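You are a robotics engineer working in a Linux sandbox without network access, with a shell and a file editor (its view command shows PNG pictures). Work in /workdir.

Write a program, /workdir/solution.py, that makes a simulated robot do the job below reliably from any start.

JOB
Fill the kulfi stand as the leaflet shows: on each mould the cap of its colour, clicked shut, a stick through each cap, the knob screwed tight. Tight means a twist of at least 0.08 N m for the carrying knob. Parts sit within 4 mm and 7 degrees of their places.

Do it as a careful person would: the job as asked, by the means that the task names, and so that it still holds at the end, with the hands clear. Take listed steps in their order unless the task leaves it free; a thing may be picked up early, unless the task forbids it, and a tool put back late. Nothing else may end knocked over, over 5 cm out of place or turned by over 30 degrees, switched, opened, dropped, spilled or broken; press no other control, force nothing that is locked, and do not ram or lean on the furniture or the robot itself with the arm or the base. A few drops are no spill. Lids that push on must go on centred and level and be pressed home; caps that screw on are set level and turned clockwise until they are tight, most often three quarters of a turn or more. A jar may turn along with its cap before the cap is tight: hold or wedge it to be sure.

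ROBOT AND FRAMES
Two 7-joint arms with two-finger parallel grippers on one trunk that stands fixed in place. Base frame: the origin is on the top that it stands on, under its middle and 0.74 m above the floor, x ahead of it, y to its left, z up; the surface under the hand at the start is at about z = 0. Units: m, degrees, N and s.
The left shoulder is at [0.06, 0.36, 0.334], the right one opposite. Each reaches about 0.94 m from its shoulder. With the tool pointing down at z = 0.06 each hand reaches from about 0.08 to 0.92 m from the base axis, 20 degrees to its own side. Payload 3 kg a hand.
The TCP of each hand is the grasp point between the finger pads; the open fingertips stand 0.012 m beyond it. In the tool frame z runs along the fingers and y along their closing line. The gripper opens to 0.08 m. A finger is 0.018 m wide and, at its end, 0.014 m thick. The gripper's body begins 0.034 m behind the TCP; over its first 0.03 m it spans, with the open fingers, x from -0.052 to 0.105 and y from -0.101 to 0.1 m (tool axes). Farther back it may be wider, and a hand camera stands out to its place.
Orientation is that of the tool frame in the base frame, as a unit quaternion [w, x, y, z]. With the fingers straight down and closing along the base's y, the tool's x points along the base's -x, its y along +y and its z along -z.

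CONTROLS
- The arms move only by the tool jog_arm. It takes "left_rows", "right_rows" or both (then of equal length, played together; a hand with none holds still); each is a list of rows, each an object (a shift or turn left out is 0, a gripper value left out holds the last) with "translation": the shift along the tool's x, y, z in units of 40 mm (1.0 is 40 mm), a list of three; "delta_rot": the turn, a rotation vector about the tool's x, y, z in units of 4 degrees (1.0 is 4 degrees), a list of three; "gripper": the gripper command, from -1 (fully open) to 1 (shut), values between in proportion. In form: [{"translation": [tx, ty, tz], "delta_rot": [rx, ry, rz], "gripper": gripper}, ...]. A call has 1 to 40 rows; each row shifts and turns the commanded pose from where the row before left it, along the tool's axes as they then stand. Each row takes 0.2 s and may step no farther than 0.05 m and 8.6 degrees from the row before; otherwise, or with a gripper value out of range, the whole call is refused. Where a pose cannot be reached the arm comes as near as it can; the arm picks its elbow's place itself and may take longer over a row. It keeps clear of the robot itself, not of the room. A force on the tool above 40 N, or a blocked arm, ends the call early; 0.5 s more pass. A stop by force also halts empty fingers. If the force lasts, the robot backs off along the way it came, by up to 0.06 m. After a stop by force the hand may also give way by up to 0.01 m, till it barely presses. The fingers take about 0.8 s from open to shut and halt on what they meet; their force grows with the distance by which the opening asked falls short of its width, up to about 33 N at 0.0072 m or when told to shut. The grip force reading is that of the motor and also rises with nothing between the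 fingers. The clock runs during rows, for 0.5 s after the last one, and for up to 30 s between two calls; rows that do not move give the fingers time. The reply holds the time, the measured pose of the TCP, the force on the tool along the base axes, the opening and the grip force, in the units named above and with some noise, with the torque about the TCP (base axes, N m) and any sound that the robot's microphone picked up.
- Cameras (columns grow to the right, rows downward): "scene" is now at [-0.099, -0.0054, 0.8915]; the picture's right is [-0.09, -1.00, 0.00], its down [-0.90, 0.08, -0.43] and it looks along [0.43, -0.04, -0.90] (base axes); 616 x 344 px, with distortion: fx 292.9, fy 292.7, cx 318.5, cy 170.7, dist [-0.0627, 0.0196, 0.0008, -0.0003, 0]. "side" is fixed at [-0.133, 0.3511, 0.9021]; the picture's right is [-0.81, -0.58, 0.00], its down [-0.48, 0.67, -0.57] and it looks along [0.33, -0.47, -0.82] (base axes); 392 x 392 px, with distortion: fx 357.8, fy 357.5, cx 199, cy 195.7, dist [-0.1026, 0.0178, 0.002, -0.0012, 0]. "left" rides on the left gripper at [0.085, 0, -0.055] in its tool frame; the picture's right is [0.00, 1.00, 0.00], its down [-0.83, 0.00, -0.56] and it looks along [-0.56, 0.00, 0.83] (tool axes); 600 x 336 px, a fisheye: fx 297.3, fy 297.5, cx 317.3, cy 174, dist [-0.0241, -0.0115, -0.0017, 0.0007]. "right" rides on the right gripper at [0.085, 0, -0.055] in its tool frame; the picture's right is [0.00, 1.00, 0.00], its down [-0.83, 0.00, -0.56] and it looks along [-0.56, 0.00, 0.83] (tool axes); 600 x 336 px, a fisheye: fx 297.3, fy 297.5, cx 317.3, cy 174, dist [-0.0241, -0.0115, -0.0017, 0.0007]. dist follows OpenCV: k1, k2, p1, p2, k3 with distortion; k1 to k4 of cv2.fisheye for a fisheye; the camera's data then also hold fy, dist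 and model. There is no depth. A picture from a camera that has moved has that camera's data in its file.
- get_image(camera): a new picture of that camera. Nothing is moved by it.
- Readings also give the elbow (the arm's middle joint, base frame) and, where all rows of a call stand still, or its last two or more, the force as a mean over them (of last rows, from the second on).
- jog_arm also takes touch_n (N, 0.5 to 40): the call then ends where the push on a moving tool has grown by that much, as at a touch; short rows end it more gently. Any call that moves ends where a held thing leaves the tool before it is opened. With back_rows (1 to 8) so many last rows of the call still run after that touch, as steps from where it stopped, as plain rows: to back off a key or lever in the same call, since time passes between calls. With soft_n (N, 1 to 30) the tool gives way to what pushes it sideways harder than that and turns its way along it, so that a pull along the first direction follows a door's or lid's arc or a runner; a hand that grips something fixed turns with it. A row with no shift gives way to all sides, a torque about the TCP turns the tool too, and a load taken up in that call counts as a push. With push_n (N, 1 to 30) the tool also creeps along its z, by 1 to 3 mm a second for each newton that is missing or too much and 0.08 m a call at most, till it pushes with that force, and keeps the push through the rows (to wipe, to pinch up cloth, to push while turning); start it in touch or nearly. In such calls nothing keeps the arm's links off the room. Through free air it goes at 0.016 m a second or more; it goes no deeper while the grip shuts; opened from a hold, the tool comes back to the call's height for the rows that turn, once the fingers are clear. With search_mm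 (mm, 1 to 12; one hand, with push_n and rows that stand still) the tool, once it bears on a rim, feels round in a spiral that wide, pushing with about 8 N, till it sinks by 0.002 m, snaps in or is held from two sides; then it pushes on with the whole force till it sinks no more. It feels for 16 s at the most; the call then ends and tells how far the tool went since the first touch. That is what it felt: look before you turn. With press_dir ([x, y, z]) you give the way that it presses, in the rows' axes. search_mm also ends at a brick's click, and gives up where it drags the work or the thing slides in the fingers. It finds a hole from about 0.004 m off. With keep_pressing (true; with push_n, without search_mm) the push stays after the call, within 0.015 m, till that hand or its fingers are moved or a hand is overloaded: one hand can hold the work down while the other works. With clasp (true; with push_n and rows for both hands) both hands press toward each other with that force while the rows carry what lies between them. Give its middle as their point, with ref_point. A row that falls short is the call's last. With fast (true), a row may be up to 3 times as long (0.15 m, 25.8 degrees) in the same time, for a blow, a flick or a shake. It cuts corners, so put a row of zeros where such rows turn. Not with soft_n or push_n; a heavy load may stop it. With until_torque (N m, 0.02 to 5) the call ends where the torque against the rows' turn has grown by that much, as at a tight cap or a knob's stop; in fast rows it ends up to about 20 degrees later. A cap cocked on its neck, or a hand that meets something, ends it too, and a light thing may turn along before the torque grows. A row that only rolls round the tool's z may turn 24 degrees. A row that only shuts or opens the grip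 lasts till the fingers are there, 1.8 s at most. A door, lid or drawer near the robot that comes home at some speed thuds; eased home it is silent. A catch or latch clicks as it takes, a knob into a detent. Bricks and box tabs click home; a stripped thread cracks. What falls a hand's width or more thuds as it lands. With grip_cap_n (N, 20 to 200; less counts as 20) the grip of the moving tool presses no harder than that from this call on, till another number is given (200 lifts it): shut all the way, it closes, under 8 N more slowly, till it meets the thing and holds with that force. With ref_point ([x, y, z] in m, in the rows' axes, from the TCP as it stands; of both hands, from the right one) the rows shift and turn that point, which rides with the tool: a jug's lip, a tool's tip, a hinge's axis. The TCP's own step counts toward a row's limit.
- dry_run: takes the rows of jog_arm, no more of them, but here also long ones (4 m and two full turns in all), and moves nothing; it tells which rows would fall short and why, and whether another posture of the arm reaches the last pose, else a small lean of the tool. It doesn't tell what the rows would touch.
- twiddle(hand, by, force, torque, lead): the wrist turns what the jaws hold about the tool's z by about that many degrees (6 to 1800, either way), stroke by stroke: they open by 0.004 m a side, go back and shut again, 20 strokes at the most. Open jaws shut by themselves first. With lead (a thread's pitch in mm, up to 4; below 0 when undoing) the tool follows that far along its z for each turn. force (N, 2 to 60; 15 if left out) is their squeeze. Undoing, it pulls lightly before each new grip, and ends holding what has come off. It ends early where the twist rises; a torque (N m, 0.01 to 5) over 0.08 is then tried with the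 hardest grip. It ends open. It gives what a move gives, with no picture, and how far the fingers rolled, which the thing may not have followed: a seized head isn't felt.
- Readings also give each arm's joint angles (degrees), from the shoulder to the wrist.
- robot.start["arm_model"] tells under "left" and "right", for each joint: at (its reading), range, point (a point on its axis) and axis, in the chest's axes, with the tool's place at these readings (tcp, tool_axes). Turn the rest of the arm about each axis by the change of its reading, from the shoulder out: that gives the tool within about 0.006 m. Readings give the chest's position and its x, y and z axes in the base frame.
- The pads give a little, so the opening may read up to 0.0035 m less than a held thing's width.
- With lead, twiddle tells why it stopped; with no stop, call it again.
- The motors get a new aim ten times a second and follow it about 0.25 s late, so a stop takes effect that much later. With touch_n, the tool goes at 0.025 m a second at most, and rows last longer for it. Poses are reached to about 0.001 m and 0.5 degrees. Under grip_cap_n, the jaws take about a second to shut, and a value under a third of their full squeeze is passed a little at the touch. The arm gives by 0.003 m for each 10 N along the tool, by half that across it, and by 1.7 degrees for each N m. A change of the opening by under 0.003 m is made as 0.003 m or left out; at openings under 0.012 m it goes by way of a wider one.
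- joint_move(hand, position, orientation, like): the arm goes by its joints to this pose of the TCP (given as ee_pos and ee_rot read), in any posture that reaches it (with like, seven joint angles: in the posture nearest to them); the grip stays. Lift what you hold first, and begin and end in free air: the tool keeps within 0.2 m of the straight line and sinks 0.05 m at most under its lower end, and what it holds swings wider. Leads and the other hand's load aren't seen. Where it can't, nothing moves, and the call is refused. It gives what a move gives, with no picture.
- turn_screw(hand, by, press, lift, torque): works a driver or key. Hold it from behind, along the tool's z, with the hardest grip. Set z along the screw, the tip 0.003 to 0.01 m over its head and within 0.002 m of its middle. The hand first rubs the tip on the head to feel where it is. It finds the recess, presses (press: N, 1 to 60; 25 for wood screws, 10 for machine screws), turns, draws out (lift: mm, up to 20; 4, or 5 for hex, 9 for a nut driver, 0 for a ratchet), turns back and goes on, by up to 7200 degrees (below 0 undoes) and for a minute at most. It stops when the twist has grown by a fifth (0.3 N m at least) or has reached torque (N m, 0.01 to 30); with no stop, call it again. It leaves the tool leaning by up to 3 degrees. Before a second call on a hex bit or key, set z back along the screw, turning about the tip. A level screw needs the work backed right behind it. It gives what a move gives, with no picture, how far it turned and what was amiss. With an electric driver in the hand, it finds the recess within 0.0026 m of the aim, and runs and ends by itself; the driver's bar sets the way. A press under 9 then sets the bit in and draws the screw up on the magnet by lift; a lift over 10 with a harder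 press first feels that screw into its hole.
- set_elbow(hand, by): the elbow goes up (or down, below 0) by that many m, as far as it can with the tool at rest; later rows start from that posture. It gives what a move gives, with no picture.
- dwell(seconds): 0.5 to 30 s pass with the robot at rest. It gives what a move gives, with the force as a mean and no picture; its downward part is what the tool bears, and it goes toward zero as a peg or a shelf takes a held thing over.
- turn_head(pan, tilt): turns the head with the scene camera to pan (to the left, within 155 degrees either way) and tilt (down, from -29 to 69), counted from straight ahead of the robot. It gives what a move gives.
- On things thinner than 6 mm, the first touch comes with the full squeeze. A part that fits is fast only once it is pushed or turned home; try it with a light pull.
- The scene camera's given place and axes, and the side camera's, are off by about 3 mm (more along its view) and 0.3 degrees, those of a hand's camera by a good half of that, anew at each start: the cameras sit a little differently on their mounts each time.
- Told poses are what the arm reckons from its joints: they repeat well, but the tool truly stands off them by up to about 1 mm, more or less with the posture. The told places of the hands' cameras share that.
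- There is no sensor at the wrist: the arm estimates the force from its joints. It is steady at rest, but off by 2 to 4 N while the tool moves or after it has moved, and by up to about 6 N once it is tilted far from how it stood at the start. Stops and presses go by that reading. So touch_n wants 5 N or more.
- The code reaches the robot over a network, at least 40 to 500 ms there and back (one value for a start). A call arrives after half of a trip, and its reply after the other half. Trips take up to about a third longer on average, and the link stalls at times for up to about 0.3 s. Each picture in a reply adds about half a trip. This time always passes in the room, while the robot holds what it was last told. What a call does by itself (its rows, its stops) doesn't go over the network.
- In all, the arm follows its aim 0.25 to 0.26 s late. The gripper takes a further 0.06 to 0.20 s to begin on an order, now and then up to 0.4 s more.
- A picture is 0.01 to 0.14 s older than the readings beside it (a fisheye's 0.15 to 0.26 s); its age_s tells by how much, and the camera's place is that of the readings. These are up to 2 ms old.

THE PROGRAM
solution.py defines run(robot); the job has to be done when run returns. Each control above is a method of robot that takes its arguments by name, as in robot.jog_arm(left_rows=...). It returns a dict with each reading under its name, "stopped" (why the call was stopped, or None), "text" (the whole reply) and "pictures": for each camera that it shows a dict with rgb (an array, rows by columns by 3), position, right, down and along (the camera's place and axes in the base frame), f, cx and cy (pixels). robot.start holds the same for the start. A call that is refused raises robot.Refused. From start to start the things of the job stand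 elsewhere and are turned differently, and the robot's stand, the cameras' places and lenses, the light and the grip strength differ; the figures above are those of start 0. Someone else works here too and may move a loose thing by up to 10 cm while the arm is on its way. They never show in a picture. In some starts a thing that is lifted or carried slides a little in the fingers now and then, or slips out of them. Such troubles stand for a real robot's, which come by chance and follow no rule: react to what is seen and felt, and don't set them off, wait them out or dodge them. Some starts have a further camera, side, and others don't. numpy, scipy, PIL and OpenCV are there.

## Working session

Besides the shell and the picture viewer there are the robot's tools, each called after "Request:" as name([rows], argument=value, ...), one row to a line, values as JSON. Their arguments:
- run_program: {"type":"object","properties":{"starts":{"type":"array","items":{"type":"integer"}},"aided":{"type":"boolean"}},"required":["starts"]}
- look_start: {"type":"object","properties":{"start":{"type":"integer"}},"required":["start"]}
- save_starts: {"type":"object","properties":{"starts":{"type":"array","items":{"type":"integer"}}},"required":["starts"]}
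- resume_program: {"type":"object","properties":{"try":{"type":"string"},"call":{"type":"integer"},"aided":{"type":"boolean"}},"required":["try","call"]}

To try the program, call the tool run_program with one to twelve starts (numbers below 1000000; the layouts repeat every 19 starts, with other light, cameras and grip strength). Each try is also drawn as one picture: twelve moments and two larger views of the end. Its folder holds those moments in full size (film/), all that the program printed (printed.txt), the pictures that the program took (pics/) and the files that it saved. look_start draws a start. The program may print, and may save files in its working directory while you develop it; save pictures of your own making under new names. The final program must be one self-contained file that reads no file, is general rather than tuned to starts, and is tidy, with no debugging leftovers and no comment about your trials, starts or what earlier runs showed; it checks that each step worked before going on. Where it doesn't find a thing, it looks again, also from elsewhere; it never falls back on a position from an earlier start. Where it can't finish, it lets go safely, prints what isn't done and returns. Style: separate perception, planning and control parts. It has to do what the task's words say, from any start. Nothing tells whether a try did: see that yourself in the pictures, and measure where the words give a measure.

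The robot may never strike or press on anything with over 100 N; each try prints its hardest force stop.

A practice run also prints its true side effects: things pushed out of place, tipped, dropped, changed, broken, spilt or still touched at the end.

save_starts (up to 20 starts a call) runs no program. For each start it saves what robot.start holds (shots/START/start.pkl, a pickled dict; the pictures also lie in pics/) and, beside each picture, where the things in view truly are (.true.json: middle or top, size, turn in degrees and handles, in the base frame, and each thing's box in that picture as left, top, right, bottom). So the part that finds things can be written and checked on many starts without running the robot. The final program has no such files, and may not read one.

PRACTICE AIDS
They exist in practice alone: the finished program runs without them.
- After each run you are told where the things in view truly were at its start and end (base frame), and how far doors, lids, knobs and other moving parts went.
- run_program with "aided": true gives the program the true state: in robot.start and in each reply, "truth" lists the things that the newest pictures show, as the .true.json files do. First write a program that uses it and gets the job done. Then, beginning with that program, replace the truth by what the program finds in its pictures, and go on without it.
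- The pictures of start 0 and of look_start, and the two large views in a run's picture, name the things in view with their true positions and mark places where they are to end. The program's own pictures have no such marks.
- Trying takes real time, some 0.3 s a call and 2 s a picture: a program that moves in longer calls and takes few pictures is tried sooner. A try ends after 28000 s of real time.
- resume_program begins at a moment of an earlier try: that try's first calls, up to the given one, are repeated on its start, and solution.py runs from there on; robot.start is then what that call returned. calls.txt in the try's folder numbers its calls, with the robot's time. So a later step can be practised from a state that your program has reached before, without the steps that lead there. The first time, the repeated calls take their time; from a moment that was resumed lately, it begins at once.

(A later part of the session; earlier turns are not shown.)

Request:
run_program(starts=[131,132,133,134,135,136,137,138,139,140,141,142], aided=true)

```text
start 131: the program ran to its end; ended at 357 s after 210 calls; force stops 0; side effects: none; picture: runs/045_start131/film.png
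truly, at the start (base frame, m): kulfi stand middle [0.352, 0.0, 0.074], turned -110.0 degrees; mango mould middle [0.3, 0.218, 0.048], turned -89.0 degrees; bamboo stick middle [0.437, -0.202, 0.074], turned -88.0 degrees; pista mould middle [0.437, 0.381, 0.048], turned -89.0 degrees; bamboo stick middle [0.439, -0.252, 0.074], turned -88.0 degrees; rose mould middle [0.373, 0.29, 0.048], turned -89.0 degrees; bamboo stick middle [0.441, -0.302, 0.074], turned -88.0 degrees; malai mould middle [0.401, 0.184, 0.048], turned -39.0 degrees; bamboo stick middle [0.443, -0.351, 0.074], turned -88.0 degrees; jamun mould middle [0.247, 0.351, 0.048], turned 179.0 degrees; bamboo stick middle [0.445, -0.401, 0.074], turned -88.0 degrees; yellow mould cap middle [0.34, -0.286, 0.016], turned -88.0 degrees; green mould cap middle [0.251, -0.294, 0.016], turned -88.0 degrees; pink mould cap middle [0.342, -0.2, 0.016], turned -88.0 degrees; white mould cap middle [0.252, -0.209, 0.016], turned -88.0 degrees; purple mould cap middle [0.259, -0.379, 0.016], turned -88.0 degrees
truly, at the end (base frame, m): kulfi stand middle [0.352, 0.0, 0.074], turned -110.0 degrees; mango mould middle [0.292, 0.023, 0.056], turned -95.0 degrees; bamboo stick middle [0.437, -0.202, 0.074], turned -88.0 degrees; pista mould middle [0.313, -0.049, 0.056], turned -83.0 degrees; bamboo stick middle [0.439, -0.252, 0.074], turned -88.0 degrees; rose mould middle [0.387, -0.054, 0.056], turned -85.0 degrees; bamboo stick middle [0.441, -0.302, 0.074], turned -88.0 degrees; malai mould middle [0.27, 0.254, 0.021], turned 108.0 degrees; bamboo stick middle [0.443, -0.351, 0.074], turned -88.0 degrees; jamun mould middle [0.247, 0.351, 0.048], turned 179.0 degrees; bamboo stick middle [0.445, -0.401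, 0.074], turned -88.0 degrees; yellow mould cap middle [0.34, -0.286, 0.016], turned -88.0 degrees; green mould cap middle [0.251, -0.294, 0.016], turned -88.0 degrees; pink mould cap middle [0.342, -0.2, 0.016], turned -88.0 degrees; white mould cap middle [0.252, -0.209, 0.016], turned -88.0 degrees; purple mould cap middle [0.259, -0.379, 0.016], turned -88.0 degrees
ed: row 1 steps farther than a row can; nothing moved; looking again
pink cap: jog_arm was refused: row 1 steps farther than a row can; nothing moved; looking again
yellow cap: jog_arm was refused: row 1 steps farther than a row can; nothing moved; looking again
green cap: jog_arm was refused: row 1 steps farther than a row can; nothing moved; looking again
pink cap: jog_arm was refused: row 1 steps farther than a row can; nothing moved; looking again
yellow cap: jog_arm was refused: row 1 steps farther than a row can; nothing moved; looking again
green cap: jog_arm was refused: row 1 steps farther than a row can; nothing moved; looking again
pink cap: jog_arm was refused: row 1 steps farther than a row can; nothing moved; looking again
yellow cap: jog_arm was refused: row 1 steps farther than a row can; nothing moved; looking again
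green cap: jog_arm was refused: row 1 steps farther than a row can; nothing moved; looking again
pink cap: jog_arm was refused: row 1 steps farther than a row can; nothing moved; looking again
black knob: jog_arm was refused: row 1 steps farther than a row can; nothing moved; looking again
black knob: jog_arm was refused: row 1 steps farther than a row can; nothing moved; looking again
black knob: jog_arm was refused: row 1 steps farther than a row can; nothing moved; looking again
black knob: jog_arm was refused: row 1 steps farther than a row can; nothing moved; looking again
black knob: jog_arm was refused: row 1 steps farther than a row can; nothing moved; looking again
black knob: jog_arm was refused: row 1 steps farther than a row can; nothing moved; looking again
Not done: white mould (jog_arm was refused: row 1 steps farther than a row can; nothing moved)
Not done: purple mould (jog_arm was refused: row 1 steps farther than a row can; nothing moved)
Not done: yellow cap (jog_arm was refused: row 1 steps farther than a row can; nothing moved)
Not done: green cap (jog_arm was refused: row 1 steps farther than a row can; nothing moved)
Not done: pink cap (jog_arm was refused: row 1 steps farther than a row can; nothing moved)
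Not done: white cap (its mould is not done)
Not done: purple cap (its mould is not done)
Not done: black knob (jog_arm was refused: row 1 steps farther than a row can; nothing moved)
Not done: yellow stick (its cap is not done)
Not done: green stick (its cap is not done)
Not done: pink stick (its cap is not done)
Not done: white stick (its cap is not done)
Not done: purple stick (its cap is not done)

start 132: the program ran to its end; ended at 311 s after 214 calls; force stops 0; side effects: none; picture: runs/045_start132/film.png
truly, at the start (base frame, m): kulfi stand middle [0.403, -0.086, 0.074], turned -122.0 degrees; mango mould middle [0.303, 0.115, 0.048], turned -90.0 degrees; bamboo stick middle [0.438, -0.305, 0.074], turned -93.0 degrees; pista mould middle [0.443, 0.275, 0.048], turned -90.0 degrees; bamboo stick middle [0.436, -0.355, 0.074], turned -93.0 degrees; rose mould middle [0.378, 0.185, 0.048], turned -90.0 degrees; bamboo stick middle [0.433, -0.405, 0.074], turned -93.0 degrees; malai mould middle [0.463, 0.105, 0.048], turned -90.0 degrees; bamboo stick middle [0.43, -0.455, 0.074], turned -93.0 degrees; jamun mould middle [0.118, 0.176, 0.044], turned -17.0 degrees; bamboo stick middle [0.428, -0.504, 0.074], turned -93.0 degrees; yellow mould cap middle [0.334, -0.379, 0.016], turned -93.0 degrees; green mould cap middle [0.244, -0.379, 0.016], turned -93.0 degrees; pink mould cap middle [0.344, -0.295, 0.016], turned -93.0 degrees; white mould cap middle [0.254, -0.295, 0.016], turned -93.0 degrees; purple mould cap middle [0.245, -0.464, 0.016], turned -93.0 degrees
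truly, at the end (base frame, m): kulfi stand middle [0.403, -0.086, 0.074], turned -122.0 degrees; mango mould middle [0.348, -0.052, 0.056], turned -107.0 degrees; bamboo stick middle [0.438, -0.305, 0.074], turned -93.0 degrees; pista mould middle [0.354, -0.128, 0.056], turned -95.0 degrees; bamboo stick middle [0.436, -0.355, 0.074], turned -93.0 degrees; rose mould middle [0.439, 0.249, 0.021], turned -53.0 degrees; bamboo stick middle [0.433, -0.405, 0.074], turned -93.0 degrees; malai mould middle [0.463, 0.105, 0.048], turned -90.0 degrees; bamboo stick middle [0.43, -0.455, 0.074], turned -93.0 degrees; jamun mould middle [0.118, 0.176, 0.044], turned -17.0 degrees; bamboo stick middle [0.428, -0.504, 0.074], turned -93.0 degrees; yellow mould cap middle [0.334, -0.379, 0.016], turned -93.0 degrees; green mould cap middle [0.244, -0.379, 0.016], turned -93.0 degrees; pink mould cap middle [0.344, -0.295, 0.016], turned -93.0 degrees; white mould cap middle [0.254, -0.295, 0.016], turned -93.0 degrees; purple mould cap middle [0.245, -0.464, 0.016], turned -93.0 degrees
w can; nothing moved; looking again
green cap: jog_arm was refused: row 1 steps farther than a row can; nothing moved; looking again
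yellow cap: jog_arm was refused: row 1 steps farther than a row can; nothing moved; looking again
green cap: jog_arm was refused: row 1 steps farther than a row can; nothing moved; looking again
yellow cap: jog_arm was refused: row 1 steps farther than a row can; nothing moved; looking again
green cap: jog_arm was refused: row 1 steps farther than a row can; nothing moved; looking again
yellow cap: jog_arm was refused: row 1 steps farther than a row can; nothing moved; looking again
green cap: jog_arm was refused: row 1 steps farther than a row can; nothing moved; looking again
yellow cap: jog_arm was refused: row 1 steps farther than a row can; nothing moved; looking again
green cap: jog_arm was refused: row 1 steps farther than a row can; nothing moved; looking again
black knob: jog_arm was refused: row 1 steps farther than a row can; nothing moved; looking again
black knob: jog_arm was refused: row 1 steps farther than a row can; nothing moved; looking again
black knob: jog_arm was refused: row 1 steps farther than a row can; nothing moved; looking again
black knob: jog_arm was refused: row 1 steps farther than a row can; nothing moved; looking again
black knob: jog_arm was refused: row 1 steps farther than a row can; nothing moved; looking again
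black knob: jog_arm was refused: row 1 steps farther than a row can; nothing moved; looking again
Stopped: jog_arm was refused: row 1 steps farther than a row can; nothing moved
Not done: pink mould (jog_arm was refused: row 1 steps farther than a row can; nothing moved)
Not done: white mould (jog_arm was refused: row 1 steps farther than a row can; nothing moved)
Not done: purple mould (jog_arm was refused: row 1 steps farther than a row can; nothing moved)
Not done: yellow cap (jog_arm was refused: row 1 steps farther than a row can; nothing moved)
Not done: green cap (jog_arm was refused: row 1 steps farther than a row can; nothing moved)
Not done: pink cap (its mould is not done)
Not done: white cap (its mould is not done)
Not done: purple cap (its mould is not done)
Not done: black knob (jog_arm was refused: row 1 steps farther than a row can; nothing moved)
Not done: yellow stick (its cap is not done)
Not done: green stick (its cap is not done)
Not done: pink stick (its cap is not done)
Not done: white stick (its cap is not done)
Not done: purple stick (its cap is not done)

start 133: the program ran to its end; ended at 1351 s after 661 calls; force stops 0; side effects: none; picture: runs/045_start133/film.png
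truly, at the start (base frame, m): kulfi stand middle [0.342, -0.079, 0.074], turned -169.0 degrees; mango mould middle [0.303, 0.115, 0.048], turned -90.0 degrees; bamboo stick middle [0.426, -0.292, 0.074], turned -83.0 degrees; pista mould middle [0.443, 0.275, 0.048], turned -90.0 degrees; bamboo stick middle [0.433, -0.341, 0.074], turned -83.0 degrees; rose mould middle [0.378, 0.185, 0.048], turned -90.0 degrees; bamboo stick middle [0.439, -0.391, 0.074], turned -83.0 degrees; malai mould middle [0.448, 0.115, 0.048], turned 121.0 degrees; bamboo stick middle [0.445, -0.441, 0.074], turned -83.0 degrees; jamun mould middle [0.164, 0.201, 0.044], turned 107.0 degrees; bamboo stick middle [0.451, -0.49, 0.074], turned -83.0 degrees; yellow mould cap middle [0.337, -0.383, 0.016], turned -83.0 degrees; green mould cap middle [0.248, -0.399, 0.016], turned -83.0 degrees; pink mould cap middle [0.332, -0.298, 0.016], turned -83.0 degrees; white mould cap middle [0.243, -0.314, 0.016], turned -83.0 degrees; purple mould cap middle [0.264, -0.483, 0.016], turned -83.0 degrees
truly, at the end (base frame, m): kulfi stand middle [0.342, -0.079, 0.074], turned -169.0 degrees; mango mould middle [0.279, -0.072, 0.056], turned -98.0 degrees; bamboo stick middle [0.28, -0.072, 0.086], turned -50.0 degrees; pista mould middle [0.315, -0.138, 0.056], turned -85.0 degrees; bamboo stick middle [0.388, -0.122, 0.086], turned -87.0 degrees; rose mould middle [0.389, -0.122, 0.056], turned -98.0 degrees; bamboo stick middle [0.33, -0.016, 0.086], turned -81.0 degrees; malai mould middle [0.398, -0.048, 0.056], turned 104.0 degrees; bamboo stick middle [0.316, -0.138, 0.086], turned -74.0 degrees; jamun mould middle [0.33, -0.016, 0.056], turned 115.0 degrees; bamboo stick middle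 [0.397, -0.048, 0.086], turned -14.0 degrees; yellow mould cap middle [0.279, -0.072, 0.102], turned -55.0 degrees; green mould cap middle [0.315, -0.138, 0.102], turned -170.0 degrees; pink mould cap middle [0.389, -0.122, 0.102], turned -70.0 degrees; white mould cap middle [0.398, -0.048, 0.102], turned -19.0 degrees; purple mould cap middle [0.33, -0.016, 0.102], turned 49.0 degrees
pink mould: jog_arm was refused: row 1 steps farther than a row can; nothing moved; looking again
purple mould: jog_arm was refused: row 1 steps farther than a row can; nothing moved; looking again

start 134: the program ran to its end; ended at 1288 s after 638 calls; force stops 0; side effects: none; picture: runs/045_start134/film.png
truly, at the start (base frame, m): kulfi stand middle [0.401, 0.002, 0.074], turned -172.0 degrees; mango mould middle [0.303, 0.215, 0.048], turned -90.0 degrees; bamboo stick middle [0.453, -0.205, 0.074], turned -95.0 degrees; pista mould middle [0.443, 0.375, 0.048], turned -90.0 degrees; bamboo stick middle [0.449, -0.255, 0.074], turned -95.0 degrees; rose mould middle [0.378, 0.285, 0.048], turned -90.0 degrees; bamboo stick middle [0.444, -0.305, 0.074], turned -95.0 degrees; malai mould middle [0.401, 0.177, 0.048], turned 103.0 degrees; bamboo stick middle [0.44, -0.355, 0.074], turned -95.0 degrees; jamun mould middle [0.162, 0.248, 0.044], turned -23.0 degrees; bamboo stick middle [0.436, -0.404, 0.074], turned -95.0 degrees; yellow mould cap middle [0.346, -0.276, 0.016], turned -95.0 degrees; green mould cap middle [0.256, -0.273, 0.016], turned -95.0 degrees; pink mould cap middle [0.359, -0.192, 0.016], turned -95.0 degrees; white mould cap middle [0.269, -0.189, 0.016], turned -95.0 degrees; purple mould cap middle [0.254, -0.359, 0.016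], turned -95.0 degrees
truly, at the end (base frame, m): kulfi stand middle [0.401, 0.002, 0.074], turned -172.0 degrees; mango mould middle [0.338, 0.013, 0.056], turned -100.0 degrees; bamboo stick middle [0.338, 0.013, 0.086], turned -48.0 degrees; pista mould middle [0.371, -0.055, 0.056], turned -89.0 degrees; bamboo stick middle [0.458, 0.03, 0.086], turned -15.0 degrees; rose mould middle [0.446, -0.045, 0.056], turned -76.0 degrees; bamboo stick middle [0.393, 0.065, 0.086], turned -82.0 degrees; malai mould middle [0.458, 0.029, 0.056], turned 94.0 degrees; bamboo stick middle [0.371, -0.055, 0.086], turned -100.0 degrees; jamun mould middle [0.393, 0.065, 0.056], turned -105.0 degrees; bamboo stick middle [0.446, -0.045, 0.086], turned -91.0 degrees; yellow mould cap middle [0.338, 0.013, 0.102], turned -60.0 degrees; green mould cap middle [0.371, -0.055, 0.102], turned 129.0 degrees; pink mould cap middle [0.446, -0.045, 0.102], turned -76.0 degrees; white mould cap middle [0.458, 0.029, 0.102], turned -119.0 degrees; purple mould cap middle [0.393, 0.065, 0.102], turned -23.0 degrees
green mould: the mould is not between the fingers; looking again
purple mould: the mould is not between the fingers; looking again

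start 135: the program ran to its end; ended at 1221 s after 632 calls; force stops 0; side effects: none; picture: runs/045_start135/film.png
truly, at the start (base frame, m): kulfi stand middle [0.367, -0.092, 0.074], turned 163.0 degrees; mango mould middle [0.28, 0.112, 0.048], turned -86.0 degrees; bamboo stick middle [0.451, -0.293, 0.074], turned -90.0 degrees; pista mould middle [0.408, 0.282, 0.048], turned -86.0 degrees; bamboo stick middle [0.451, -0.343, 0.074], turned -90.0 degrees; rose mould middle [0.35, 0.187, 0.048], turned -86.0 degrees; bamboo stick middle [0.45, -0.393, 0.074], turned -90.0 degrees; malai mould middle [0.41, 0.125, 0.048], turned -76.0 degrees; bamboo stick middle [0.45, -0.443, 0.074], turned -90.0 degrees; jamun mould middle [0.219, 0.29, 0.048], turned -98.0 degrees; bamboo stick middle [0.45, -0.493, 0.074], turned -90.0 degrees; yellow mould cap middle [0.35, -0.373, 0.016], turned -90.0 degrees; green mould cap middle [0.26, -0.377, 0.016], turned -90.0 degrees; pink mould cap middle [0.356, -0.288, 0.016], turned -90.0 degrees; white mould cap middle [0.266, -0.292, 0.016], turned -90.0 degrees; purple mould cap middle [0.265, -0.462, 0.016], turned -90.0 degrees
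truly, at the end (base frame, m): kulfi stand middle [0.367, -0.092, 0.074], turned 163.0 degrees; mango mould middle [0.315, -0.055, 0.056], turned -107.0 degrees; bamboo stick middle [0.315, -0.055, 0.086], turned -79.0 degrees; pista mould middle [0.316, -0.131, 0.056], turned -59.0 degrees; bamboo stick middle [0.431, -0.091, 0.086], turned -45.0 degrees; rose mould middle [0.388, -0.153, 0.056], turned -80.0 degrees; bamboo stick middle [0.386, -0.031, 0.086], turned -31.0 degrees; malai mould middle [0.431, -0.092, 0.056], turned -75.0 degrees; bamboo stick middle [0.388, -0.153, 0.086], turned -86.0 degrees; jamun mould middle [0.386, -0.031, 0.056], turned -35.0 degrees; bamboo stick middle [0.315, -0.131, 0.086], turned -103.0 degrees; yellow mould cap middle [0.315, -0.055, 0.102], turned -81.0 degrees; green mould cap middle [0.316, -0.131, 0.102], turned 114.0 degrees; pink mould cap middle [0.388, -0.153, 0.102], turned -102.0 degrees; white mould cap middle [0.431, -0.092, 0.102], turned -40.0 degrees; purple mould cap middle [0.386, -0.031, 0.102], turned -11.0 degrees
green mould: the mould is not between the fingers; looking again
pink mould: jog_arm was refused: row 1 steps farther than a row can; nothing moved; looking again

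start 136: the program ran to its end; ended at 383 s after 208 calls; force stops 0; side effects: none; picture: runs/045_start136/film.png
truly, at the start (base frame, m): kulfi stand middle [0.401, -0.057, 0.074], turned -78.0 degrees; mango mould middle [0.288, 0.137, 0.048], turned -87.0 degrees; bamboo stick middle [0.459, -0.258, 0.074], turned -88.0 degrees; pista mould middle [0.419, 0.304, 0.048], turned -87.0 degrees; bamboo stick middle [0.461, -0.308, 0.074], turned -88.0 degrees; rose mould middle [0.359, 0.211, 0.048], turned -87.0 degrees; bamboo stick middle [0.462, -0.358, 0.074], turned -88.0 degrees; malai mould middle [0.425, 0.135, 0.048], turned -46.0 degrees; bamboo stick middle [0.463, -0.408, 0.074], turned -88.0 degrees; jamun mould middle [0.289, 0.252, 0.048], turned -43.0 degrees; bamboo stick middle [0.465, -0.458, 0.074], turned -88.0 degrees; yellow mould cap middle [0.361, -0.341, 0.016], turned -88.0 degrees; green mould cap middle [0.272, -0.349, 0.016], turned -88.0 degrees; pink mould cap middle [0.364, -0.256, 0.016], turned -88.0 degrees; white mould cap middle [0.274, -0.264, 0.016], turned -88.0 degrees; purple mould cap middle [0.279, -0.434, 0.016], turned -88.0 degrees
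truly, at the end (base frame, m): kulfi stand middle [0.401, -0.057, 0.074], turned -78.0 degrees; mango mould middle [0.338, -0.071, 0.056], turned -90.0 degrees; bamboo stick middle [0.459, -0.258, 0.074], turned -88.0 degrees; pista mould middle [0.394, -0.12, 0.056], turned -93.0 degrees; bamboo stick middle [0.461, -0.308, 0.074], turned -88.0 degrees; rose mould middle [0.371, 0.261, 0.021], turned -42.0 degrees; bamboo stick middle [0.462, -0.358, 0.074], turned -88.0 degrees; malai mould middle [0.497, 0.057, 0.017], turned -116.0 degrees; bamboo stick middle [0.463, -0.408, 0.074], turned -88.0 degrees; jamun mould middle [0.289, 0.252, 0.048], turned -43.0 degrees; bamboo stick middle [0.465, -0.458, 0.074], turned -88.0 degrees; yellow mould cap middle [0.361, -0.341, 0.016], turned -88.0 degrees; green mould cap middle [0.272, -0.349, 0.016], turned -88.0 degrees; pink mould cap middle [0.364, -0.256, 0.016], turned -88.0 degrees; white mould cap middle [0.274, -0.264, 0.016], turned -88.0 degrees; purple mould cap middle [0.279, -0.434, 0.016], turned -88.0 degrees
ed; looking again
yellow cap: jog_arm was refused: row 1 steps farther than a row can; nothing moved; looking again
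green cap: jog_arm was refused: row 1 steps farther than a row can; nothing moved; looking again
yellow cap: jog_arm was refused: row 1 steps farther than a row can; nothing moved; looking again
green cap: jog_arm was refused: row 1 steps farther than a row can; nothing moved; looking again
yellow cap: jog_arm was refused: row 1 steps farther than a row can; nothing moved; looking again
green cap: jog_arm was refused: row 1 steps farther than a row can; nothing moved; looking again
yellow cap: jog_arm was refused: row 1 steps farther than a row can; nothing moved; looking again
green cap: jog_arm was refused: row 1 steps farther than a row can; nothing moved; looking again
yellow cap: jog_arm was refused: row 1 steps farther than a row can; nothing moved; looking again
green cap: jog_arm was refused: row 1 steps farther than a row can; nothing moved; looking again
black knob: jog_arm was refused: row 1 steps farther than a row can; nothing moved; looking again
black knob: jog_arm was refused: row 1 steps farther than a row can; nothing moved; looking again
black knob: jog_arm was refused: row 1 steps farther than a row can; nothing moved; looking again
black knob: jog_arm was refused: row 1 steps farther than a row can; nothing moved; looking again
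black knob: jog_arm was refused: row 1 steps farther than a row can; nothing moved; looking again
black knob: jog_arm was refused: row 1 steps farther than a row can; nothing moved; looking again
Not done: pink mould (jog_arm was refused: row 1 steps farther than a row can; nothing moved)
Not done: white mould (jog_arm was refused: row 1 steps farther than a row can; nothing moved)
Not done: purple mould (jog_arm was refused: row 1 steps farther than a row can; nothing moved)
Not done: yellow cap (jog_arm was refused: row 1 steps farther than a row can; nothing moved)
Not done: green cap (jog_arm was refused: row 1 steps farther than a row can; nothing moved)
Not done: pink cap (its mould is not done)
Not done: white cap (its mould is not done)
Not done: purple cap (its mould is not done)
Not done: black knob (jog_arm was refused: row 1 steps farther than a row can; nothing moved)
Not done: yellow stick (its cap is not done)
Not done: green stick (its cap is not done)
Not done: pink stick (its cap is not done)
Not done: white stick (its cap is not done)
Not done: purple stick (its cap is not done)

start 137: the program ran to its end; ended at 328 s after 218 calls; force stops 0; side effects: none; picture: runs/045_start137/film.png
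truly, at the start (base frame, m): kulfi stand middle [0.422, 0.033, 0.074], turned -87.0 degrees; mango mould middle [0.287, 0.214, 0.048], turned -91.0 degrees; bamboo stick middle [0.454, -0.173, 0.074], turned -88.0 degrees; pista mould middle [0.43, 0.371, 0.048], turned -91.0 degrees; bamboo stick middle [0.456, -0.223, 0.074], turned -88.0 degrees; rose mould middle [0.363, 0.283, 0.048], turned -91.0 degrees; bamboo stick middle [0.458, -0.273, 0.074], turned -88.0 degrees; malai mould middle [0.471, 0.219, 0.048], turned -145.0 degrees; bamboo stick middle [0.46, -0.323, 0.074], turned -88.0 degrees; jamun mould middle [0.241, 0.395, 0.048], turned 15.0 degrees; bamboo stick middle [0.462, -0.373, 0.074], turned -88.0 degrees; yellow mould cap middle [0.357, -0.257, 0.016], turned -88.0 degrees; green mould cap middle [0.268, -0.266, 0.016], turned -88.0 degrees; pink mould cap middle [0.359, -0.172, 0.016], turned -88.0 degrees; white mould cap middle [0.269, -0.181, 0.016], turned -88.0 degrees; purple mould cap middle [0.276, -0.351, 0.016], turned -88.0 degrees
truly, at the end (base frame, m): kulfi stand middle [0.422, 0.033, 0.074], turned -87.0 degrees; mango mould middle [0.357, 0.029, 0.056], turned -122.0 degrees; bamboo stick middle [0.454, -0.173, 0.074], turned -88.0 degrees; pista mould middle [0.433, 0.373, 0.048], turned -95.0 degrees; bamboo stick middle [0.456, -0.223, 0.074], turned -88.0 degrees; rose mould middle [0.362, 0.278, 0.048], turned -91.0 degrees; bamboo stick middle [0.458, -0.273, 0.074], turned -88.0 degrees; malai mould middle [0.471, 0.219, 0.048], turned -145.0 degrees; bamboo stick middle [0.46, -0.323, 0.074], turned -88.0 degrees; jamun mould middle [0.241, 0.395, 0.048], turned 15.0 degrees; bamboo stick middle [0.462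, -0.373, 0.074], turned -88.0 degrees; yellow mould cap middle [0.357, -0.257, 0.016], turned -88.0 degrees; green mould cap middle [0.268, -0.266, 0.016], turned -88.0 degrees; pink mould cap middle [0.359, -0.172, 0.016], turned -88.0 degrees; white mould cap middle [0.269, -0.181, 0.016], turned -88.0 degrees; purple mould cap middle [0.276, -0.351, 0.016], turned -88.0 degrees
 1 steps farther than a row can; nothing moved; looking again
pink mould: jog_arm was refused: row 1 steps farther than a row can; nothing moved; looking again
white mould: jog_arm was refused: row 1 steps farther than a row can; nothing moved; looking again
purple mould: jog_arm was refused: row 1 steps farther than a row can; nothing moved; looking again
yellow cap: jog_arm was refused: row 1 steps farther than a row can; nothing moved; looking again
yellow cap: jog_arm was refused: row 1 steps farther than a row can; nothing moved; looking again
yellow cap: jog_arm was refused: row 1 steps farther than a row can; nothing moved; looking again
yellow cap: jog_arm was refused: row 1 steps farther than a row can; nothing moved; looking again
yellow cap: jog_arm was refused: row 1 steps farther than a row can; nothing moved; looking again
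yellow cap: jog_arm was refused: row 1 steps farther than a row can; nothing moved; looking again
black knob: jog_arm was refused: row 1 steps farther than a row can; nothing moved; looking again
black knob: jog_arm was refused: row 1 steps farther than a row can; nothing moved; looking again
black knob: jog_arm was refused: row 1 steps farther than a row can; nothing moved; looking again
black knob: jog_arm was refused: row 1 steps farther than a row can; nothing moved; looking again
black knob: jog_arm was refused: row 1 steps farther than a row can; nothing moved; looking again
black knob: jog_arm was refused: row 1 steps farther than a row can; nothing moved; looking again
Not done: green mould (jog_arm was refused: row 1 steps farther than a row can; nothing moved)
Not done: pink mould (jog_arm was refused: row 1 steps farther than a row can; nothing moved)
Not done: white mould (jog_arm was refused: row 1 steps farther than a row can; nothing moved)
Not done: purple mould (jog_arm was refused: row 1 steps farther than a row can; nothing moved)
Not done: yellow cap (jog_arm was refused: row 1 steps farther than a row can; nothing moved)
Not done: green cap (its mould is not done)
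Not done: pink cap (its mould is not done)
Not done: white cap (its mould is not done)
Not done: purple cap (its mould is not done)
Not done: black knob (jog_arm was refused: row 1 steps farther than a row can; nothing moved)
Not done: yellow stick (its cap is not done)
Not done: green stick (its cap is not done)
Not done: pink stick (its cap is not done)
Not done: white stick (its cap is not done)
Not done: purple stick (its cap is not done)

start 138: the program ran to its end; ended at 207 s after 150 calls; force stops 0; side effects: none; picture: runs/045_start138/film.png
truly, at the start (base frame, m): kulfi stand middle [0.423, 0.021, 0.074], turned 101.0 degrees; mango mould middle [0.299, 0.209, 0.048], turned -87.0 degrees; bamboo stick middle [0.437, -0.196, 0.074], turned -90.0 degrees; pista mould middle [0.432, 0.375, 0.048], turned -87.0 degrees; bamboo stick middle [0.436, -0.246, 0.074], turned -90.0 degrees; rose mould middle [0.371, 0.282, 0.048], turned -87.0 degrees; bamboo stick middle [0.436, -0.296, 0.074], turned -90.0 degrees; malai mould middle [0.476, 0.178, 0.048], turned -129.0 degrees; bamboo stick middle [0.436, -0.346, 0.074], turned -90.0 degrees; jamun mould middle [0.258, 0.427, 0.048], turned -124.0 degrees; bamboo stick middle [0.436, -0.396, 0.074], turned -90.0 degrees; yellow mould cap middle [0.336, -0.276, 0.016], turned -90.0 degrees; green mould cap middle [0.246, -0.281, 0.016], turned -90.0 degrees; pink mould cap middle [0.342, -0.191, 0.016], turned -90.0 degrees; white mould cap middle [0.252, -0.196, 0.016], turned -90.0 degrees; purple mould cap middle [0.251, -0.366, 0.016], turned -90.0 degrees
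truly, at the end (base frame, m): kulfi stand middle [0.423, 0.021, 0.074], turned 101.0 degrees; mango mould middle [0.364, 0.048, 0.056], turned -99.0 degrees; bamboo stick middle [0.437, -0.196, 0.074], turned -90.0 degrees; pista mould middle [0.408, 0.269, 0.021], turned -148.0 degrees; bamboo stick middle [0.436, -0.246, 0.074], turned -90.0 degrees; rose mould middle [0.371, 0.282, 0.048], turned -87.0 degrees; bamboo stick middle [0.436, -0.296, 0.074], turned -90.0 degrees; malai mould middle [0.476, 0.178, 0.048], turned -129.0 degrees; bamboo stick middle [0.436, -0.346, 0.074], turned -90.0 degrees; jamun mould middle [0.258, 0.427, 0.048], turned -124.0 degrees; bamboo stick middle [0.436, -0.396, 0.074], turned -90.0 degrees; yellow mould cap middle [0.336, -0.276, 0.016], turned -90.0 degrees; green mould cap middle [0.246, -0.281, 0.016], turned -90.0 degrees; pink mould cap middle [0.342, -0.191, 0.016], turned -90.0 degrees; white mould cap middle [0.252, -0.196, 0.016], turned -90.0 degrees; purple mould cap middle [0.251, -0.366, 0.016], turned -90.0 degrees
m was refused: row 1 steps farther than a row can; nothing moved; looking again
white mould: jog_arm was refused: row 1 steps farther than a row can; nothing moved; looking again
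purple mould: jog_arm was refused: row 1 steps farther than a row can; nothing moved; looking again
yellow cap: jog_arm was refused: row 1 steps farther than a row can; nothing moved; looking again
yellow cap: jog_arm was refused: row 1 steps farther than a row can; nothing moved; looking again
yellow cap: jog_arm was refused: row 1 steps farther than a row can; nothing moved; looking again
yellow cap: jog_arm was refused: row 1 steps farther than a row can; nothing moved; looking again
yellow cap: jog_arm was refused: row 1 steps farther than a row can; nothing moved; looking again
yellow cap: jog_arm was refused: row 1 steps farther than a row can; nothing moved; looking again
black knob: jog_arm was refused: row 1 steps farther than a row can; nothing moved; looking again
black knob: jog_arm was refused: row 1 steps farther than a row can; nothing moved; looking again
black knob: jog_arm was refused: row 1 steps farther than a row can; nothing moved; looking again
black knob: jog_arm was refused: row 1 steps farther than a row can; nothing moved; looking again
black knob: jog_arm was refused: row 1 steps farther than a row can; nothing moved; looking again
black knob: jog_arm was refused: row 1 steps farther than a row can; nothing moved; looking again
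Stopped: jog_arm was refused: row 1 steps farther than a row can; nothing moved
Not done: green mould (jog_arm was refused: row 1 steps farther than a row can; nothing moved)
Not done: pink mould (jog_arm was refused: row 1 steps farther than a row can; nothing moved)
Not done: white mould (jog_arm was refused: row 1 steps farther than a row can; nothing moved)
Not done: purple mould (jog_arm was refused: row 1 steps farther than a row can; nothing moved)
Not done: yellow cap (jog_arm was refused: row 1 steps farther than a row can; nothing moved)
Not done: green cap (its mould is not done)
Not done: pink cap (its mould is not done)
Not done: white cap (its mould is not done)
Not done: purple cap (its mould is not done)
Not done: black knob (jog_arm was refused: row 1 steps farther than a row can; nothing moved)
Not done: yellow stick (its cap is not done)
Not done: green stick (its cap is not done)
Not done: pink stick (its cap is not done)
Not done: white stick (its cap is not done)
Not done: purple stick (its cap is not done)

start 139: the program ran to its end; ended at 1488 s after 631 calls; force stops 0; side effects: none; picture: runs/045_start139/film.png
truly, at the start (base frame, m): kulfi stand middle [0.387, 0.016, 0.074], turned 117.0 degrees; mango mould middle [0.303, 0.215, 0.048], turned -90.0 degrees; bamboo stick middle [0.417, -0.196, 0.074], turned -79.0 degrees; pista mould middle [0.443, 0.375, 0.048], turned -90.0 degrees; bamboo stick middle [0.426, -0.245, 0.074], turned -79.0 degrees; rose mould middle [0.378, 0.285, 0.048], turned -90.0 degrees; bamboo stick middle [0.435, -0.294, 0.074], turned -79.0 degrees; malai mould middle [0.403, 0.185, 0.048], turned 91.0 degrees; bamboo stick middle [0.444, -0.343, 0.074], turned -79.0 degrees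; jamun mould middle [0.243, 0.376, 0.048], turned -34.0 degrees; bamboo stick middle [0.453, -0.393, 0.074], turned -79.0 degrees; yellow mould cap middle [0.333, -0.293, 0.016], turned -79.0 degrees; green mould cap middle [0.245, -0.315, 0.016], turned -79.0 degrees; pink mould cap middle [0.322, -0.209, 0.016], turned -79.0 degrees; white mould cap middle [0.235, -0.23, 0.016], turned -79.0 degrees; purple mould cap middle [0.266, -0.397, 0.016], turned -79.0 degrees
truly, at the end (base frame, m): kulfi stand middle [0.387, 0.016, 0.074], turned 117.0 degrees; mango mould middle [0.324, 0.025, 0.056], turned -99.0 degrees; bamboo stick middle [0.323, 0.026, 0.086], turned -50.0 degrees; pista mould middle [0.358, -0.042, 0.056], turned -92.0 degrees; bamboo stick middle [0.445, 0.045, 0.086], turned -18.0 degrees; rose mould middle [0.433, -0.029, 0.056], turned -90.0 degrees; bamboo stick middle [0.377, 0.078, 0.086], turned -83.0 degrees; malai mould middle [0.444, 0.045, 0.056], turned 12.0 degrees; bamboo stick middle [0.433, -0.029, 0.086], turned -82.0 degrees; jamun mould middle [0.377, 0.078, 0.056], turned 65.0 degrees; bamboo stick middle [0.357, -0.042, 0.086], turned -76.0 degrees; yellow mould cap middle [0.324, 0.025, 0.102], turned -55.0 degrees; green mould cap middle [0.358, -0.042, 0.102], turned -156.0 degrees; pink mould cap middle [0.433, -0.029, 0.102], turned -74.0 degrees; white mould cap middle [0.444, 0.045, 0.102], turned -112.0 degrees; purple mould cap middle [0.377, 0.078, 0.102], turned -25.0 degrees
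green mould: the mould is not between the fingers; looking again
white mould: the mould is not between the fingers; looking again

start 140: the program ran to its end; ended at 1622 s after 739 calls; force stops 0; side effects: none; picture: runs/045_start140/film.png
truly, at the start (base frame, m): kulfi stand middle [0.341, 0.105, 0.074], turned -25.0 degrees; mango mould middle [0.28, 0.324, 0.048], turned -92.0 degrees; bamboo stick middle [0.436, -0.098, 0.074], turned -91.0 degrees; pista mould middle [0.427, 0.478, 0.048], turned -92.0 degrees; bamboo stick middle [0.435, -0.148, 0.074], turned -91.0 degrees; rose mould middle [0.358, 0.391, 0.048], turned -92.0 degrees; bamboo stick middle [0.434, -0.198, 0.074], turned -91.0 degrees; malai mould middle [0.469, 0.291, 0.048], turned -45.0 degrees; bamboo stick middle [0.432, -0.248, 0.074], turned -91.0 degrees; jamun mould middle [0.324, 0.457, 0.048], turned 138.0 degrees; bamboo stick middle [0.431, -0.298, 0.074], turned -91.0 degrees; yellow mould cap middle [0.334, -0.176, 0.016], turned -91.0 degrees; green mould cap middle [0.244, -0.178, 0.016], turned -91.0 degrees; pink mould cap middle [0.341, -0.091, 0.016], turned -91.0 degrees; white mould cap middle [0.251, -0.093, 0.016], turned -91.0 degrees; purple mould cap middle [0.247, -0.263, 0.016], turned -91.0 degrees
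truly, at the end (base frame, m): kulfi stand middle [0.341, 0.105, 0.074], turned -25.0 degrees; mango mould middle [0.278, 0.113, 0.056], turned 102.0 degrees; bamboo stick middle [0.278, 0.114, 0.086], turned -48.0 degrees; pista mould middle [0.314, 0.047, 0.056], turned -101.0 degrees; bamboo stick middle [0.387, 0.061, 0.086], turned -88.0 degrees; rose mould middle [0.388, 0.061, 0.056], turned -179.0 degrees; bamboo stick middle [0.329, 0.168, 0.086], turned -95.0 degrees; malai mould middle [0.397, 0.136, 0.056], turned 44.0 degrees; bamboo stick middle [0.397, 0.136, 0.086], turned -108.0 degrees; jamun mould middle [0.329, 0.168, 0.056], turned -154.0 degrees; bamboo stick middle [0.314, 0.047, 0.086], turned 11.0 degrees; yellow mould cap middle [0.278, 0.113, 0.102], turned -143.0 degrees; green mould cap middle [0.314, 0.047, 0.102], turned 130.0 degrees; pink mould cap middle [0.388, 0.061, 0.102], turned -69.0 degrees; white mould cap middle [0.397, 0.136, 0.102], turned -117.0 degrees; purple mould cap middle [0.329, 0.168, 0.102], turned -19.0 degrees
yellow mould: the right hand was stopped: stopped in row 5 (right hand): the held thing left the tool; the commanded pose is now the measured one; looking again
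pink mould: the mould is not between the fingers; looking again
white mould: the mould is not between the fingers; looking again
yellow mould: the right hand was stopped: stopped in row 4 (right hand): the held thing left the tool; the commanded pose is now the measured one; looking again

start 141: the program ran to its end; ended at 1473 s after 767 calls; force stops 0; side effects: none; picture: runs/045_start141/film.png
truly, at the start (base frame, m): kulfi stand middle [0.405, -0.061, 0.074], turned -94.0 degrees; mango mould middle [0.303, 0.165, 0.048], turned -90.0 degrees; bamboo stick middle [0.443, -0.25, 0.074], turned -86.0 degrees; pista mould middle [0.443, 0.325, 0.048], turned -90.0 degrees; bamboo stick middle [0.446, -0.3, 0.074], turned -86.0 degrees; rose mould middle [0.378, 0.235, 0.048], turned -90.0 degrees; bamboo stick middle [0.45, -0.349, 0.074], turned -86.0 degrees; malai mould middle [0.46, 0.137, 0.048], turned 14.0 degrees; bamboo stick middle [0.453, -0.399, 0.074], turned -86.0 degrees; jamun mould middle [0.179, 0.206, 0.044], turned -78.0 degrees; bamboo stick middle [0.457, -0.449, 0.074], turned -86.0 degrees; yellow mould cap middle [0.349, -0.336, 0.016], turned -86.0 degrees; green mould cap middle [0.259, -0.348, 0.016], turned -86.0 degrees; pink mould cap middle [0.348, -0.251, 0.016], turned -86.0 degrees; white mould cap middle [0.258, -0.263, 0.016], turned -86.0 degrees; purple mould cap middle [0.27, -0.432, 0.016], turned -86.0 degrees
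truly, at the end (base frame, m): kulfi stand middle [0.405, -0.061, 0.074], turned -94.0 degrees; mango mould middle [0.342, -0.056, 0.056], turned -140.0 degrees; bamboo stick middle [0.46, -0.027, 0.086], turned -14.0 degrees; pista mould middle [0.381, -0.12, 0.056], turned -95.0 degrees; bamboo stick middle [0.39, 0.001, 0.086], turned -86.0 degrees; rose mould middle [0.454, -0.102, 0.056], turned 91.0 degrees; bamboo stick middle [0.454, -0.101, 0.086], turned -81.0 degrees; malai mould middle [0.46, -0.027, 0.056], turned 54.0 degrees; bamboo stick middle [0.341, -0.056, 0.086], turned -48.0 degrees; jamun mould middle [0.39, 0.002, 0.056], turned 98.0 degrees; bamboo stick middle [0.381, -0.119, 0.086], turned -69.0 degrees; yellow mould cap middle [0.342, -0.056, 0.102], turned -50.0 degrees; green mould cap middle [0.381, -0.12, 0.102], turned -146.0 degrees; pink mould cap middle [0.454, -0.102, 0.102], turned -67.0 degrees; white mould cap middle [0.46, -0.027, 0.102], turned -9.0 degrees; purple mould cap middle [0.39, 0.002, 0.102], turned -36.0 degrees
yellow mould: the mould is not between the fingers; looking again
pink mould: the mould is not between the fingers; looking again
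white mould: the right hand was stopped: stopped in row 4 (right hand): the held thing left the tool; the commanded pose is now the measured one; looking again
pink mould: the pink mould is not where it was; looking again

start 142: the program ran to its end; ended at 329 s after 211 calls; force stops 0; side effects: none; picture: runs/045_start142/film.png
truly, at the start (base frame, m): kulfi stand middle [0.421, 0.008, 0.074], turned -83.0 degrees; mango mould middle [0.296, 0.194, 0.048], turned -87.0 degrees; bamboo stick middle [0.414, -0.183, 0.074], turned -83.0 degrees; pista mould middle [0.428, 0.361, 0.048], turned -87.0 degrees; bamboo stick middle [0.419, -0.232, 0.074], turned -83.0 degrees; rose mould middle [0.367, 0.267, 0.048], turned -87.0 degrees; bamboo stick middle [0.425, -0.282, 0.074], turned -83.0 degrees; malai mould middle [0.461, 0.167, 0.048], turned 63.0 degrees; bamboo stick middle [0.431, -0.332, 0.074], turned -83.0 degrees; jamun mould middle [0.241, 0.344, 0.048], turned 160.0 degrees; bamboo stick middle [0.436, -0.381, 0.074], turned -83.0 degrees; yellow mould cap middle [0.323, -0.273, 0.016], turned -83.0 degrees; green mould cap middle [0.235, -0.289, 0.016], turned -83.0 degrees; pink mould cap middle [0.319, -0.188, 0.016], turned -83.0 degrees; white mould cap middle [0.23, -0.204, 0.016], turned -83.0 degrees; purple mould cap middle [0.249, -0.373, 0.016], turned -83.0 degrees
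truly, at the end (base frame, m): kulfi stand middle [0.421, 0.008, 0.074], turned -83.0 degrees; mango mould middle [0.357, 0.0, 0.056], turned -115.0 degrees; bamboo stick middle [0.414, -0.183, 0.074], turned -83.0 degrees; pista mould middle [0.409, -0.056, 0.056], turned -113.0 degrees; bamboo stick middle [0.419, -0.232, 0.074], turned -83.0 degrees; rose mould middle [0.407, 0.229, 0.021], turned -128.0 degrees; bamboo stick middle [0.425, -0.282, 0.074], turned -83.0 degrees; malai mould middle [0.5, 0.087, 0.017], turned -155.0 degrees; bamboo stick middle [0.431, -0.332, 0.074], turned -83.0 degrees; jamun mould middle [0.241, 0.344, 0.048], turned 160.0 degrees; bamboo stick middle [0.436, -0.381, 0.074], turned -83.0 degrees; yellow mould cap middle [0.323, -0.273, 0.016], turned -83.0 degrees; green mould cap middle [0.235, -0.289, 0.016], turned -83.0 degrees; pink mould cap middle [0.319, -0.188, 0.016], turned -83.0 degrees; white mould cap middle [0.23, -0.204, 0.016], turned -83.0 degrees; purple mould cap middle [0.249, -0.373, 0.016], turned -83.0 degrees
w can; nothing moved; looking again
green cap: jog_arm was refused: row 1 steps farther than a row can; nothing moved; looking again
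yellow cap: jog_arm was refused: row 1 steps farther than a row can; nothing moved; looking again
green cap: jog_arm was refused: row 1 steps farther than a row can; nothing moved; looking again
yellow cap: jog_arm was refused: row 1 steps farther than a row can; nothing moved; looking again
green cap: jog_arm was refused: row 1 steps farther than a row can; nothing moved; looking again
yellow cap: jog_arm was refused: row 1 steps farther than a row can; nothing moved; looking again
green cap: jog_arm was refused: row 1 steps farther than a row can; nothing moved; looking again
yellow cap: jog_arm was refused: row 1 steps farther than a row can; nothing moved; looking again
green cap: jog_arm was refused: row 1 steps farther than a row can; nothing moved; looking again
black knob: jog_arm was refused: row 1 steps farther than a row can; nothing moved; looking again
black knob: jog_arm was refused: row 1 steps farther than a row can; nothing moved; looking again
black knob: jog_arm was refused: row 1 steps farther than a row can; nothing moved; looking again
black knob: jog_arm was refused: row 1 steps farther than a row can; nothing moved; looking again
black knob: jog_arm was refused: row 1 steps farther than a row can; nothing moved; looking again
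black knob: jog_arm was refused: row 1 steps farther than a row can; nothing moved; looking again
Stopped: jog_arm was refused: row 1 steps farther than a row can; nothing moved
Not done: pink mould (jog_arm was refused: row 1 steps farther than a row can; nothing moved)
Not done: white mould (jog_arm was refused: row 1 steps farther than a row can; nothing moved)
Not done: purple mould (jog_arm was refused: row 1 steps farther than a row can; nothing moved)
Not done: yellow cap (jog_arm was refused: row 1 steps farther than a row can; nothing moved)
Not done: green cap (jog_arm was refused: row 1 steps farther than a row can; nothing moved)
Not done: pink cap (its mould is not done)
Not done: white cap (its mould is not done)
Not done: purple cap (its mould is not done)
Not done: black knob (jog_arm was refused: row 1 steps farther than a row can; nothing moved)
Not done: yellow stick (its cap is not done)
Not done: green stick (its cap is not done)
Not done: pink stick (its cap is not done)
Not done: white stick (its cap is not done)
Not done: purple stick (its cap is not done)
```

```bash
cd /workdir; python3 dev/sum.py 045 | grep -v "joint_move was\|jog_arm was\|Not done" | cut -c1-150; grep -B6 -m1 "REFUSED jog" runs/045_start138/trace.txt | cut -c1-220
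```

```text
045_start131 t248 real 665 cpu 119 conf {'mould': 0.41} search 
      green-mould@74: SLID mould by [-2.6 0.2 2.6] turn 0.0 
      white-mould@136: thud
      white-mould@136: the mould is not between the fingers
045_start132 t182 real 627 cpu 110 conf {'mould': 0.39} search 
      pink-mould@102: thud
045_start133 t1350 real 1627 cpu 140 conf {'mould': 0.36, 'cap': 0.39, 'knob': 0.53, 'stick': 0.4} search bl-knob
      purple-mould@172: thud
      purple-mould@172: the right hand was stopped: stopped in row 6 (right hand): the held thing left the tool
      green-stick@551: HIGHER by 10.5
      green-stick@554: SLID stick by [-0. -0. 10.] turn 0.0 
      pink-stick@580: HIGHER by 13.7
      pink-stick@583: SLID stick by [-0. -0.2 11.1] turn 0.0 
      white-stick@609: HIGHER by 14.3
      white-stick@612: SLID stick by [ 0. -0.1 12.1] turn 0.0 
045_start134 t1288 real 1597 cpu 145 conf {'mould': 0.39, 'cap': 0.43, 'knob': 0.53, 'stick': 0.42} search 
      green-mould@79: the mould is not between the fingers
      purple-mould@178: thud
      purple-mould@179: the mould is not between the fingers
      purple-mould@233: FORCE lay=0 hold=(0.079, 0.006)
      purple-mould@233: FORCE result False
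      green-stick@530: HIGHER by 10.8
      green-stick@533: SLID stick by [-0. -0. 14.7] turn 0.0 
      pink-stick@559: HIGHER by 7.6
      pink-stick@562: SLID stick by [-0. -0. 7.1] turn 0.0 
      white-stick@588: HIGHER by 7.5
      white-stick@591: SLID stick by [-0. -0.2 7.1] turn 0.0 
045_start135 t1221 real 1473 cpu 128 conf {'mould': 0.41, 'cap': 0.45, 'knob': 0.55, 'stick': 0.46} search 
      green-mould@70: thud
      green-mould@71: the mould is not between the fingers
      pink-mould@244: SLID mould by [-2.2 -0.2 2. ] turn 0.6 
      yellow-stick@495: HIGHER by 5.4
      yellow-stick@498: SLID stick by [ 0. -0.1 4.1] turn 0.0 
      green-stick@524: HIGHER by 5.9
      green-stick@527: SLID stick by [0. 0. 6.7] turn 0.0 
      purple-stick@609: HIGHER by 14.8
      purple-stick@612: SLID stick by [-0. -0.4 14.7] turn 0.2 
045_start136 t264 real 690 cpu 127 conf {'mould': 0.36} search 
      green-mould@70: SLID mould by [-2.7 -0.4 2. ] turn 0.0 
      pink-mould@100: the mould is not between the fingers
      white-mould@135: thud
045_start137 t214 real 590 cpu 115 conf {'mould': 0.51} search 
      green-mould@69: the right hand was stopped: stopped in row 4 (right hand): the held thing left the tool
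045_start138 t117 real 480 cpu 100 conf {'mould': 0.45} search 
      green-mould@75: thud
      green-mould@75: the mould is not between the fingers
045_start139 t1487 real 1699 cpu 137 conf {'mould': 0.36, 'cap': 0.41, 'knob': 0.5, 'stick': 0.39} search 
      green-mould@75: thud
      green-mould@75: the mould is not between the fingers
      white-mould@140: thud
      white-mould@140: the mould is not between the fingers
      white-mould@229: FORCE lay=0 hold=(0.04, 0.006)
      white-mould@229: FORCE result False
      purple-cap@429: SLID cap by [-2.1 -0. 1.9] turn 0.5 
      yellow-stick@493: HIGHER by 13.0
      yellow-stick@496: SLID stick by [-0. 0. 14.7] turn 0.0 
      green-stick@524: HIGHER by 4.1
      green-stick@527: SLID stick by [0. 0.2 3.5] turn 0.7 
      purple-stick@609: HIGHER by 6.0
      purple-stick@612: SLID stick by [-0. -0. 7.3] turn 0.9 
045_start140 t1621 real 1925 cpu 253 conf {'mould': 0.41, 'cap': 0.37, 'knob': 0.47, 'stick': 0.47} search 
      yellow-mould@42: the right hand was stopped: stopped in row 5 (right hand): the held thing left the tool
      pink-mould@111: thud
      pink-mould@111: the mould is not between the fingers
      white-mould@146: thud
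      white-mould@147: the mould is not between the fingers
      yellow-mould@213: the right hand was stopped: stopped in row 4 (right hand): the held thing left the tool
      pink-mould@239: FORCE lay=1 hold=(0.016, 0.006)
      pink-mould@239: FORCE result False
      pink-mould@276: SLID mould by [-2.2 0.1 -1.4] turn 5.4 
      yellow-stick@603: HIGHER by 5.8
      yellow-stick@606: SLID stick by [-0. 0. 6.8] turn 0.0 
      green-stick@632: HIGHER by 9.1
      green-stick@635: SLID stick by [ 0. -0.1 9.8] turn 0.0 
      purple-stick@717: HIGHER by 5.2
      purple-stick@720: SLID stick by [ 0. -0.1 5.4] turn 0.0 
045_start141 t1473 real 1778 cpu 225 conf {'mould': 0.41, 'cap': 0.38, 'knob': 0.52, 'stick': 0.31} search 
      yellow-mould@42: thud
      yellow-mould@43: the mould is not between the fingers
      green-mould@81: SLID mould by [-2. -0.1 2.3] turn 0.0 
      pink-mould@107: thud
      pink-mould@108: the mould is not between the fingers
      white-mould@146: the right hand was stopped: stopped in row 4 (right hand): the held thing left the tool
      yellow-mould@205: FORCE lay=1 hold=(0.016, 0.006)
      yellow-mould@205: FORCE result False
      pink-mould@267: FORCE lay=1 hold=(0.016, 0.006)
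      pink-mould@295: FORCE result True
      pink-mould@303: the pink mould is not where it was
      green-cap@462: SLID cap by [-1.4 0.1 3.9] turn 0.2 
      purple-cap@565: SLID cap by [-2.5 -0. 2.3] turn 0.8 
      yellow-stick@631: HIGHER by 10.8
      yellow-stick@634: SLID stick by [ 0. -0.1 11.1] turn 0.0 
      pink-stick@688: HIGHER by 6.8
      pink-stick@691: SLID stick by [ 0. -0.2 6.6] turn 0.4 
      purple-stick@745: HIGHER by 8.0
      purple-stick@748: SLID stick by [ 0. -0.1 7.5] turn 0.0 
045_start142 t223 real 692 cpu 138 conf {'mould': 0.31} search 
      pink-mould@101: thud
      pink-mould@102: the mould is not between the fingers
      white-mould@138: thud
      white-mould@138: the mould is not between the fingers
74 t115.0 l jog t_rows=6 [0.4324 0.3762 0.261 ] [44.9  0.1] F[ 1.3  0.9 -1.2] w0.0413 q[29,-30,-33,155,-20,52,58]  
DROP green from [ 0.432  0.376  0.261 44.922  0.062]
75 t116.2 l jog t_rows=3 [0.4181 0.366  0.2719] [ 43.9 -10. ] F[1.3 1.6 0.6] w0.0643 q[22,-42,-29,168,-27,36,62]  ['heard: thud']
!! the mould is not between the fingers
76 t116.9 l jog t_rows=1 [0.418  0.3662 0.2719] [ 43.9 -10. ] F[1.4 1.1 0.4] w0.0643 q[22,-42,-29,167,-27,37,62]  
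!! jog_arm was refused: row 1 steps farther than a row can; nothing moved
REFUSED jog_arm jog_arm was refused: row 1 steps farther than a row can; nothing moved
```

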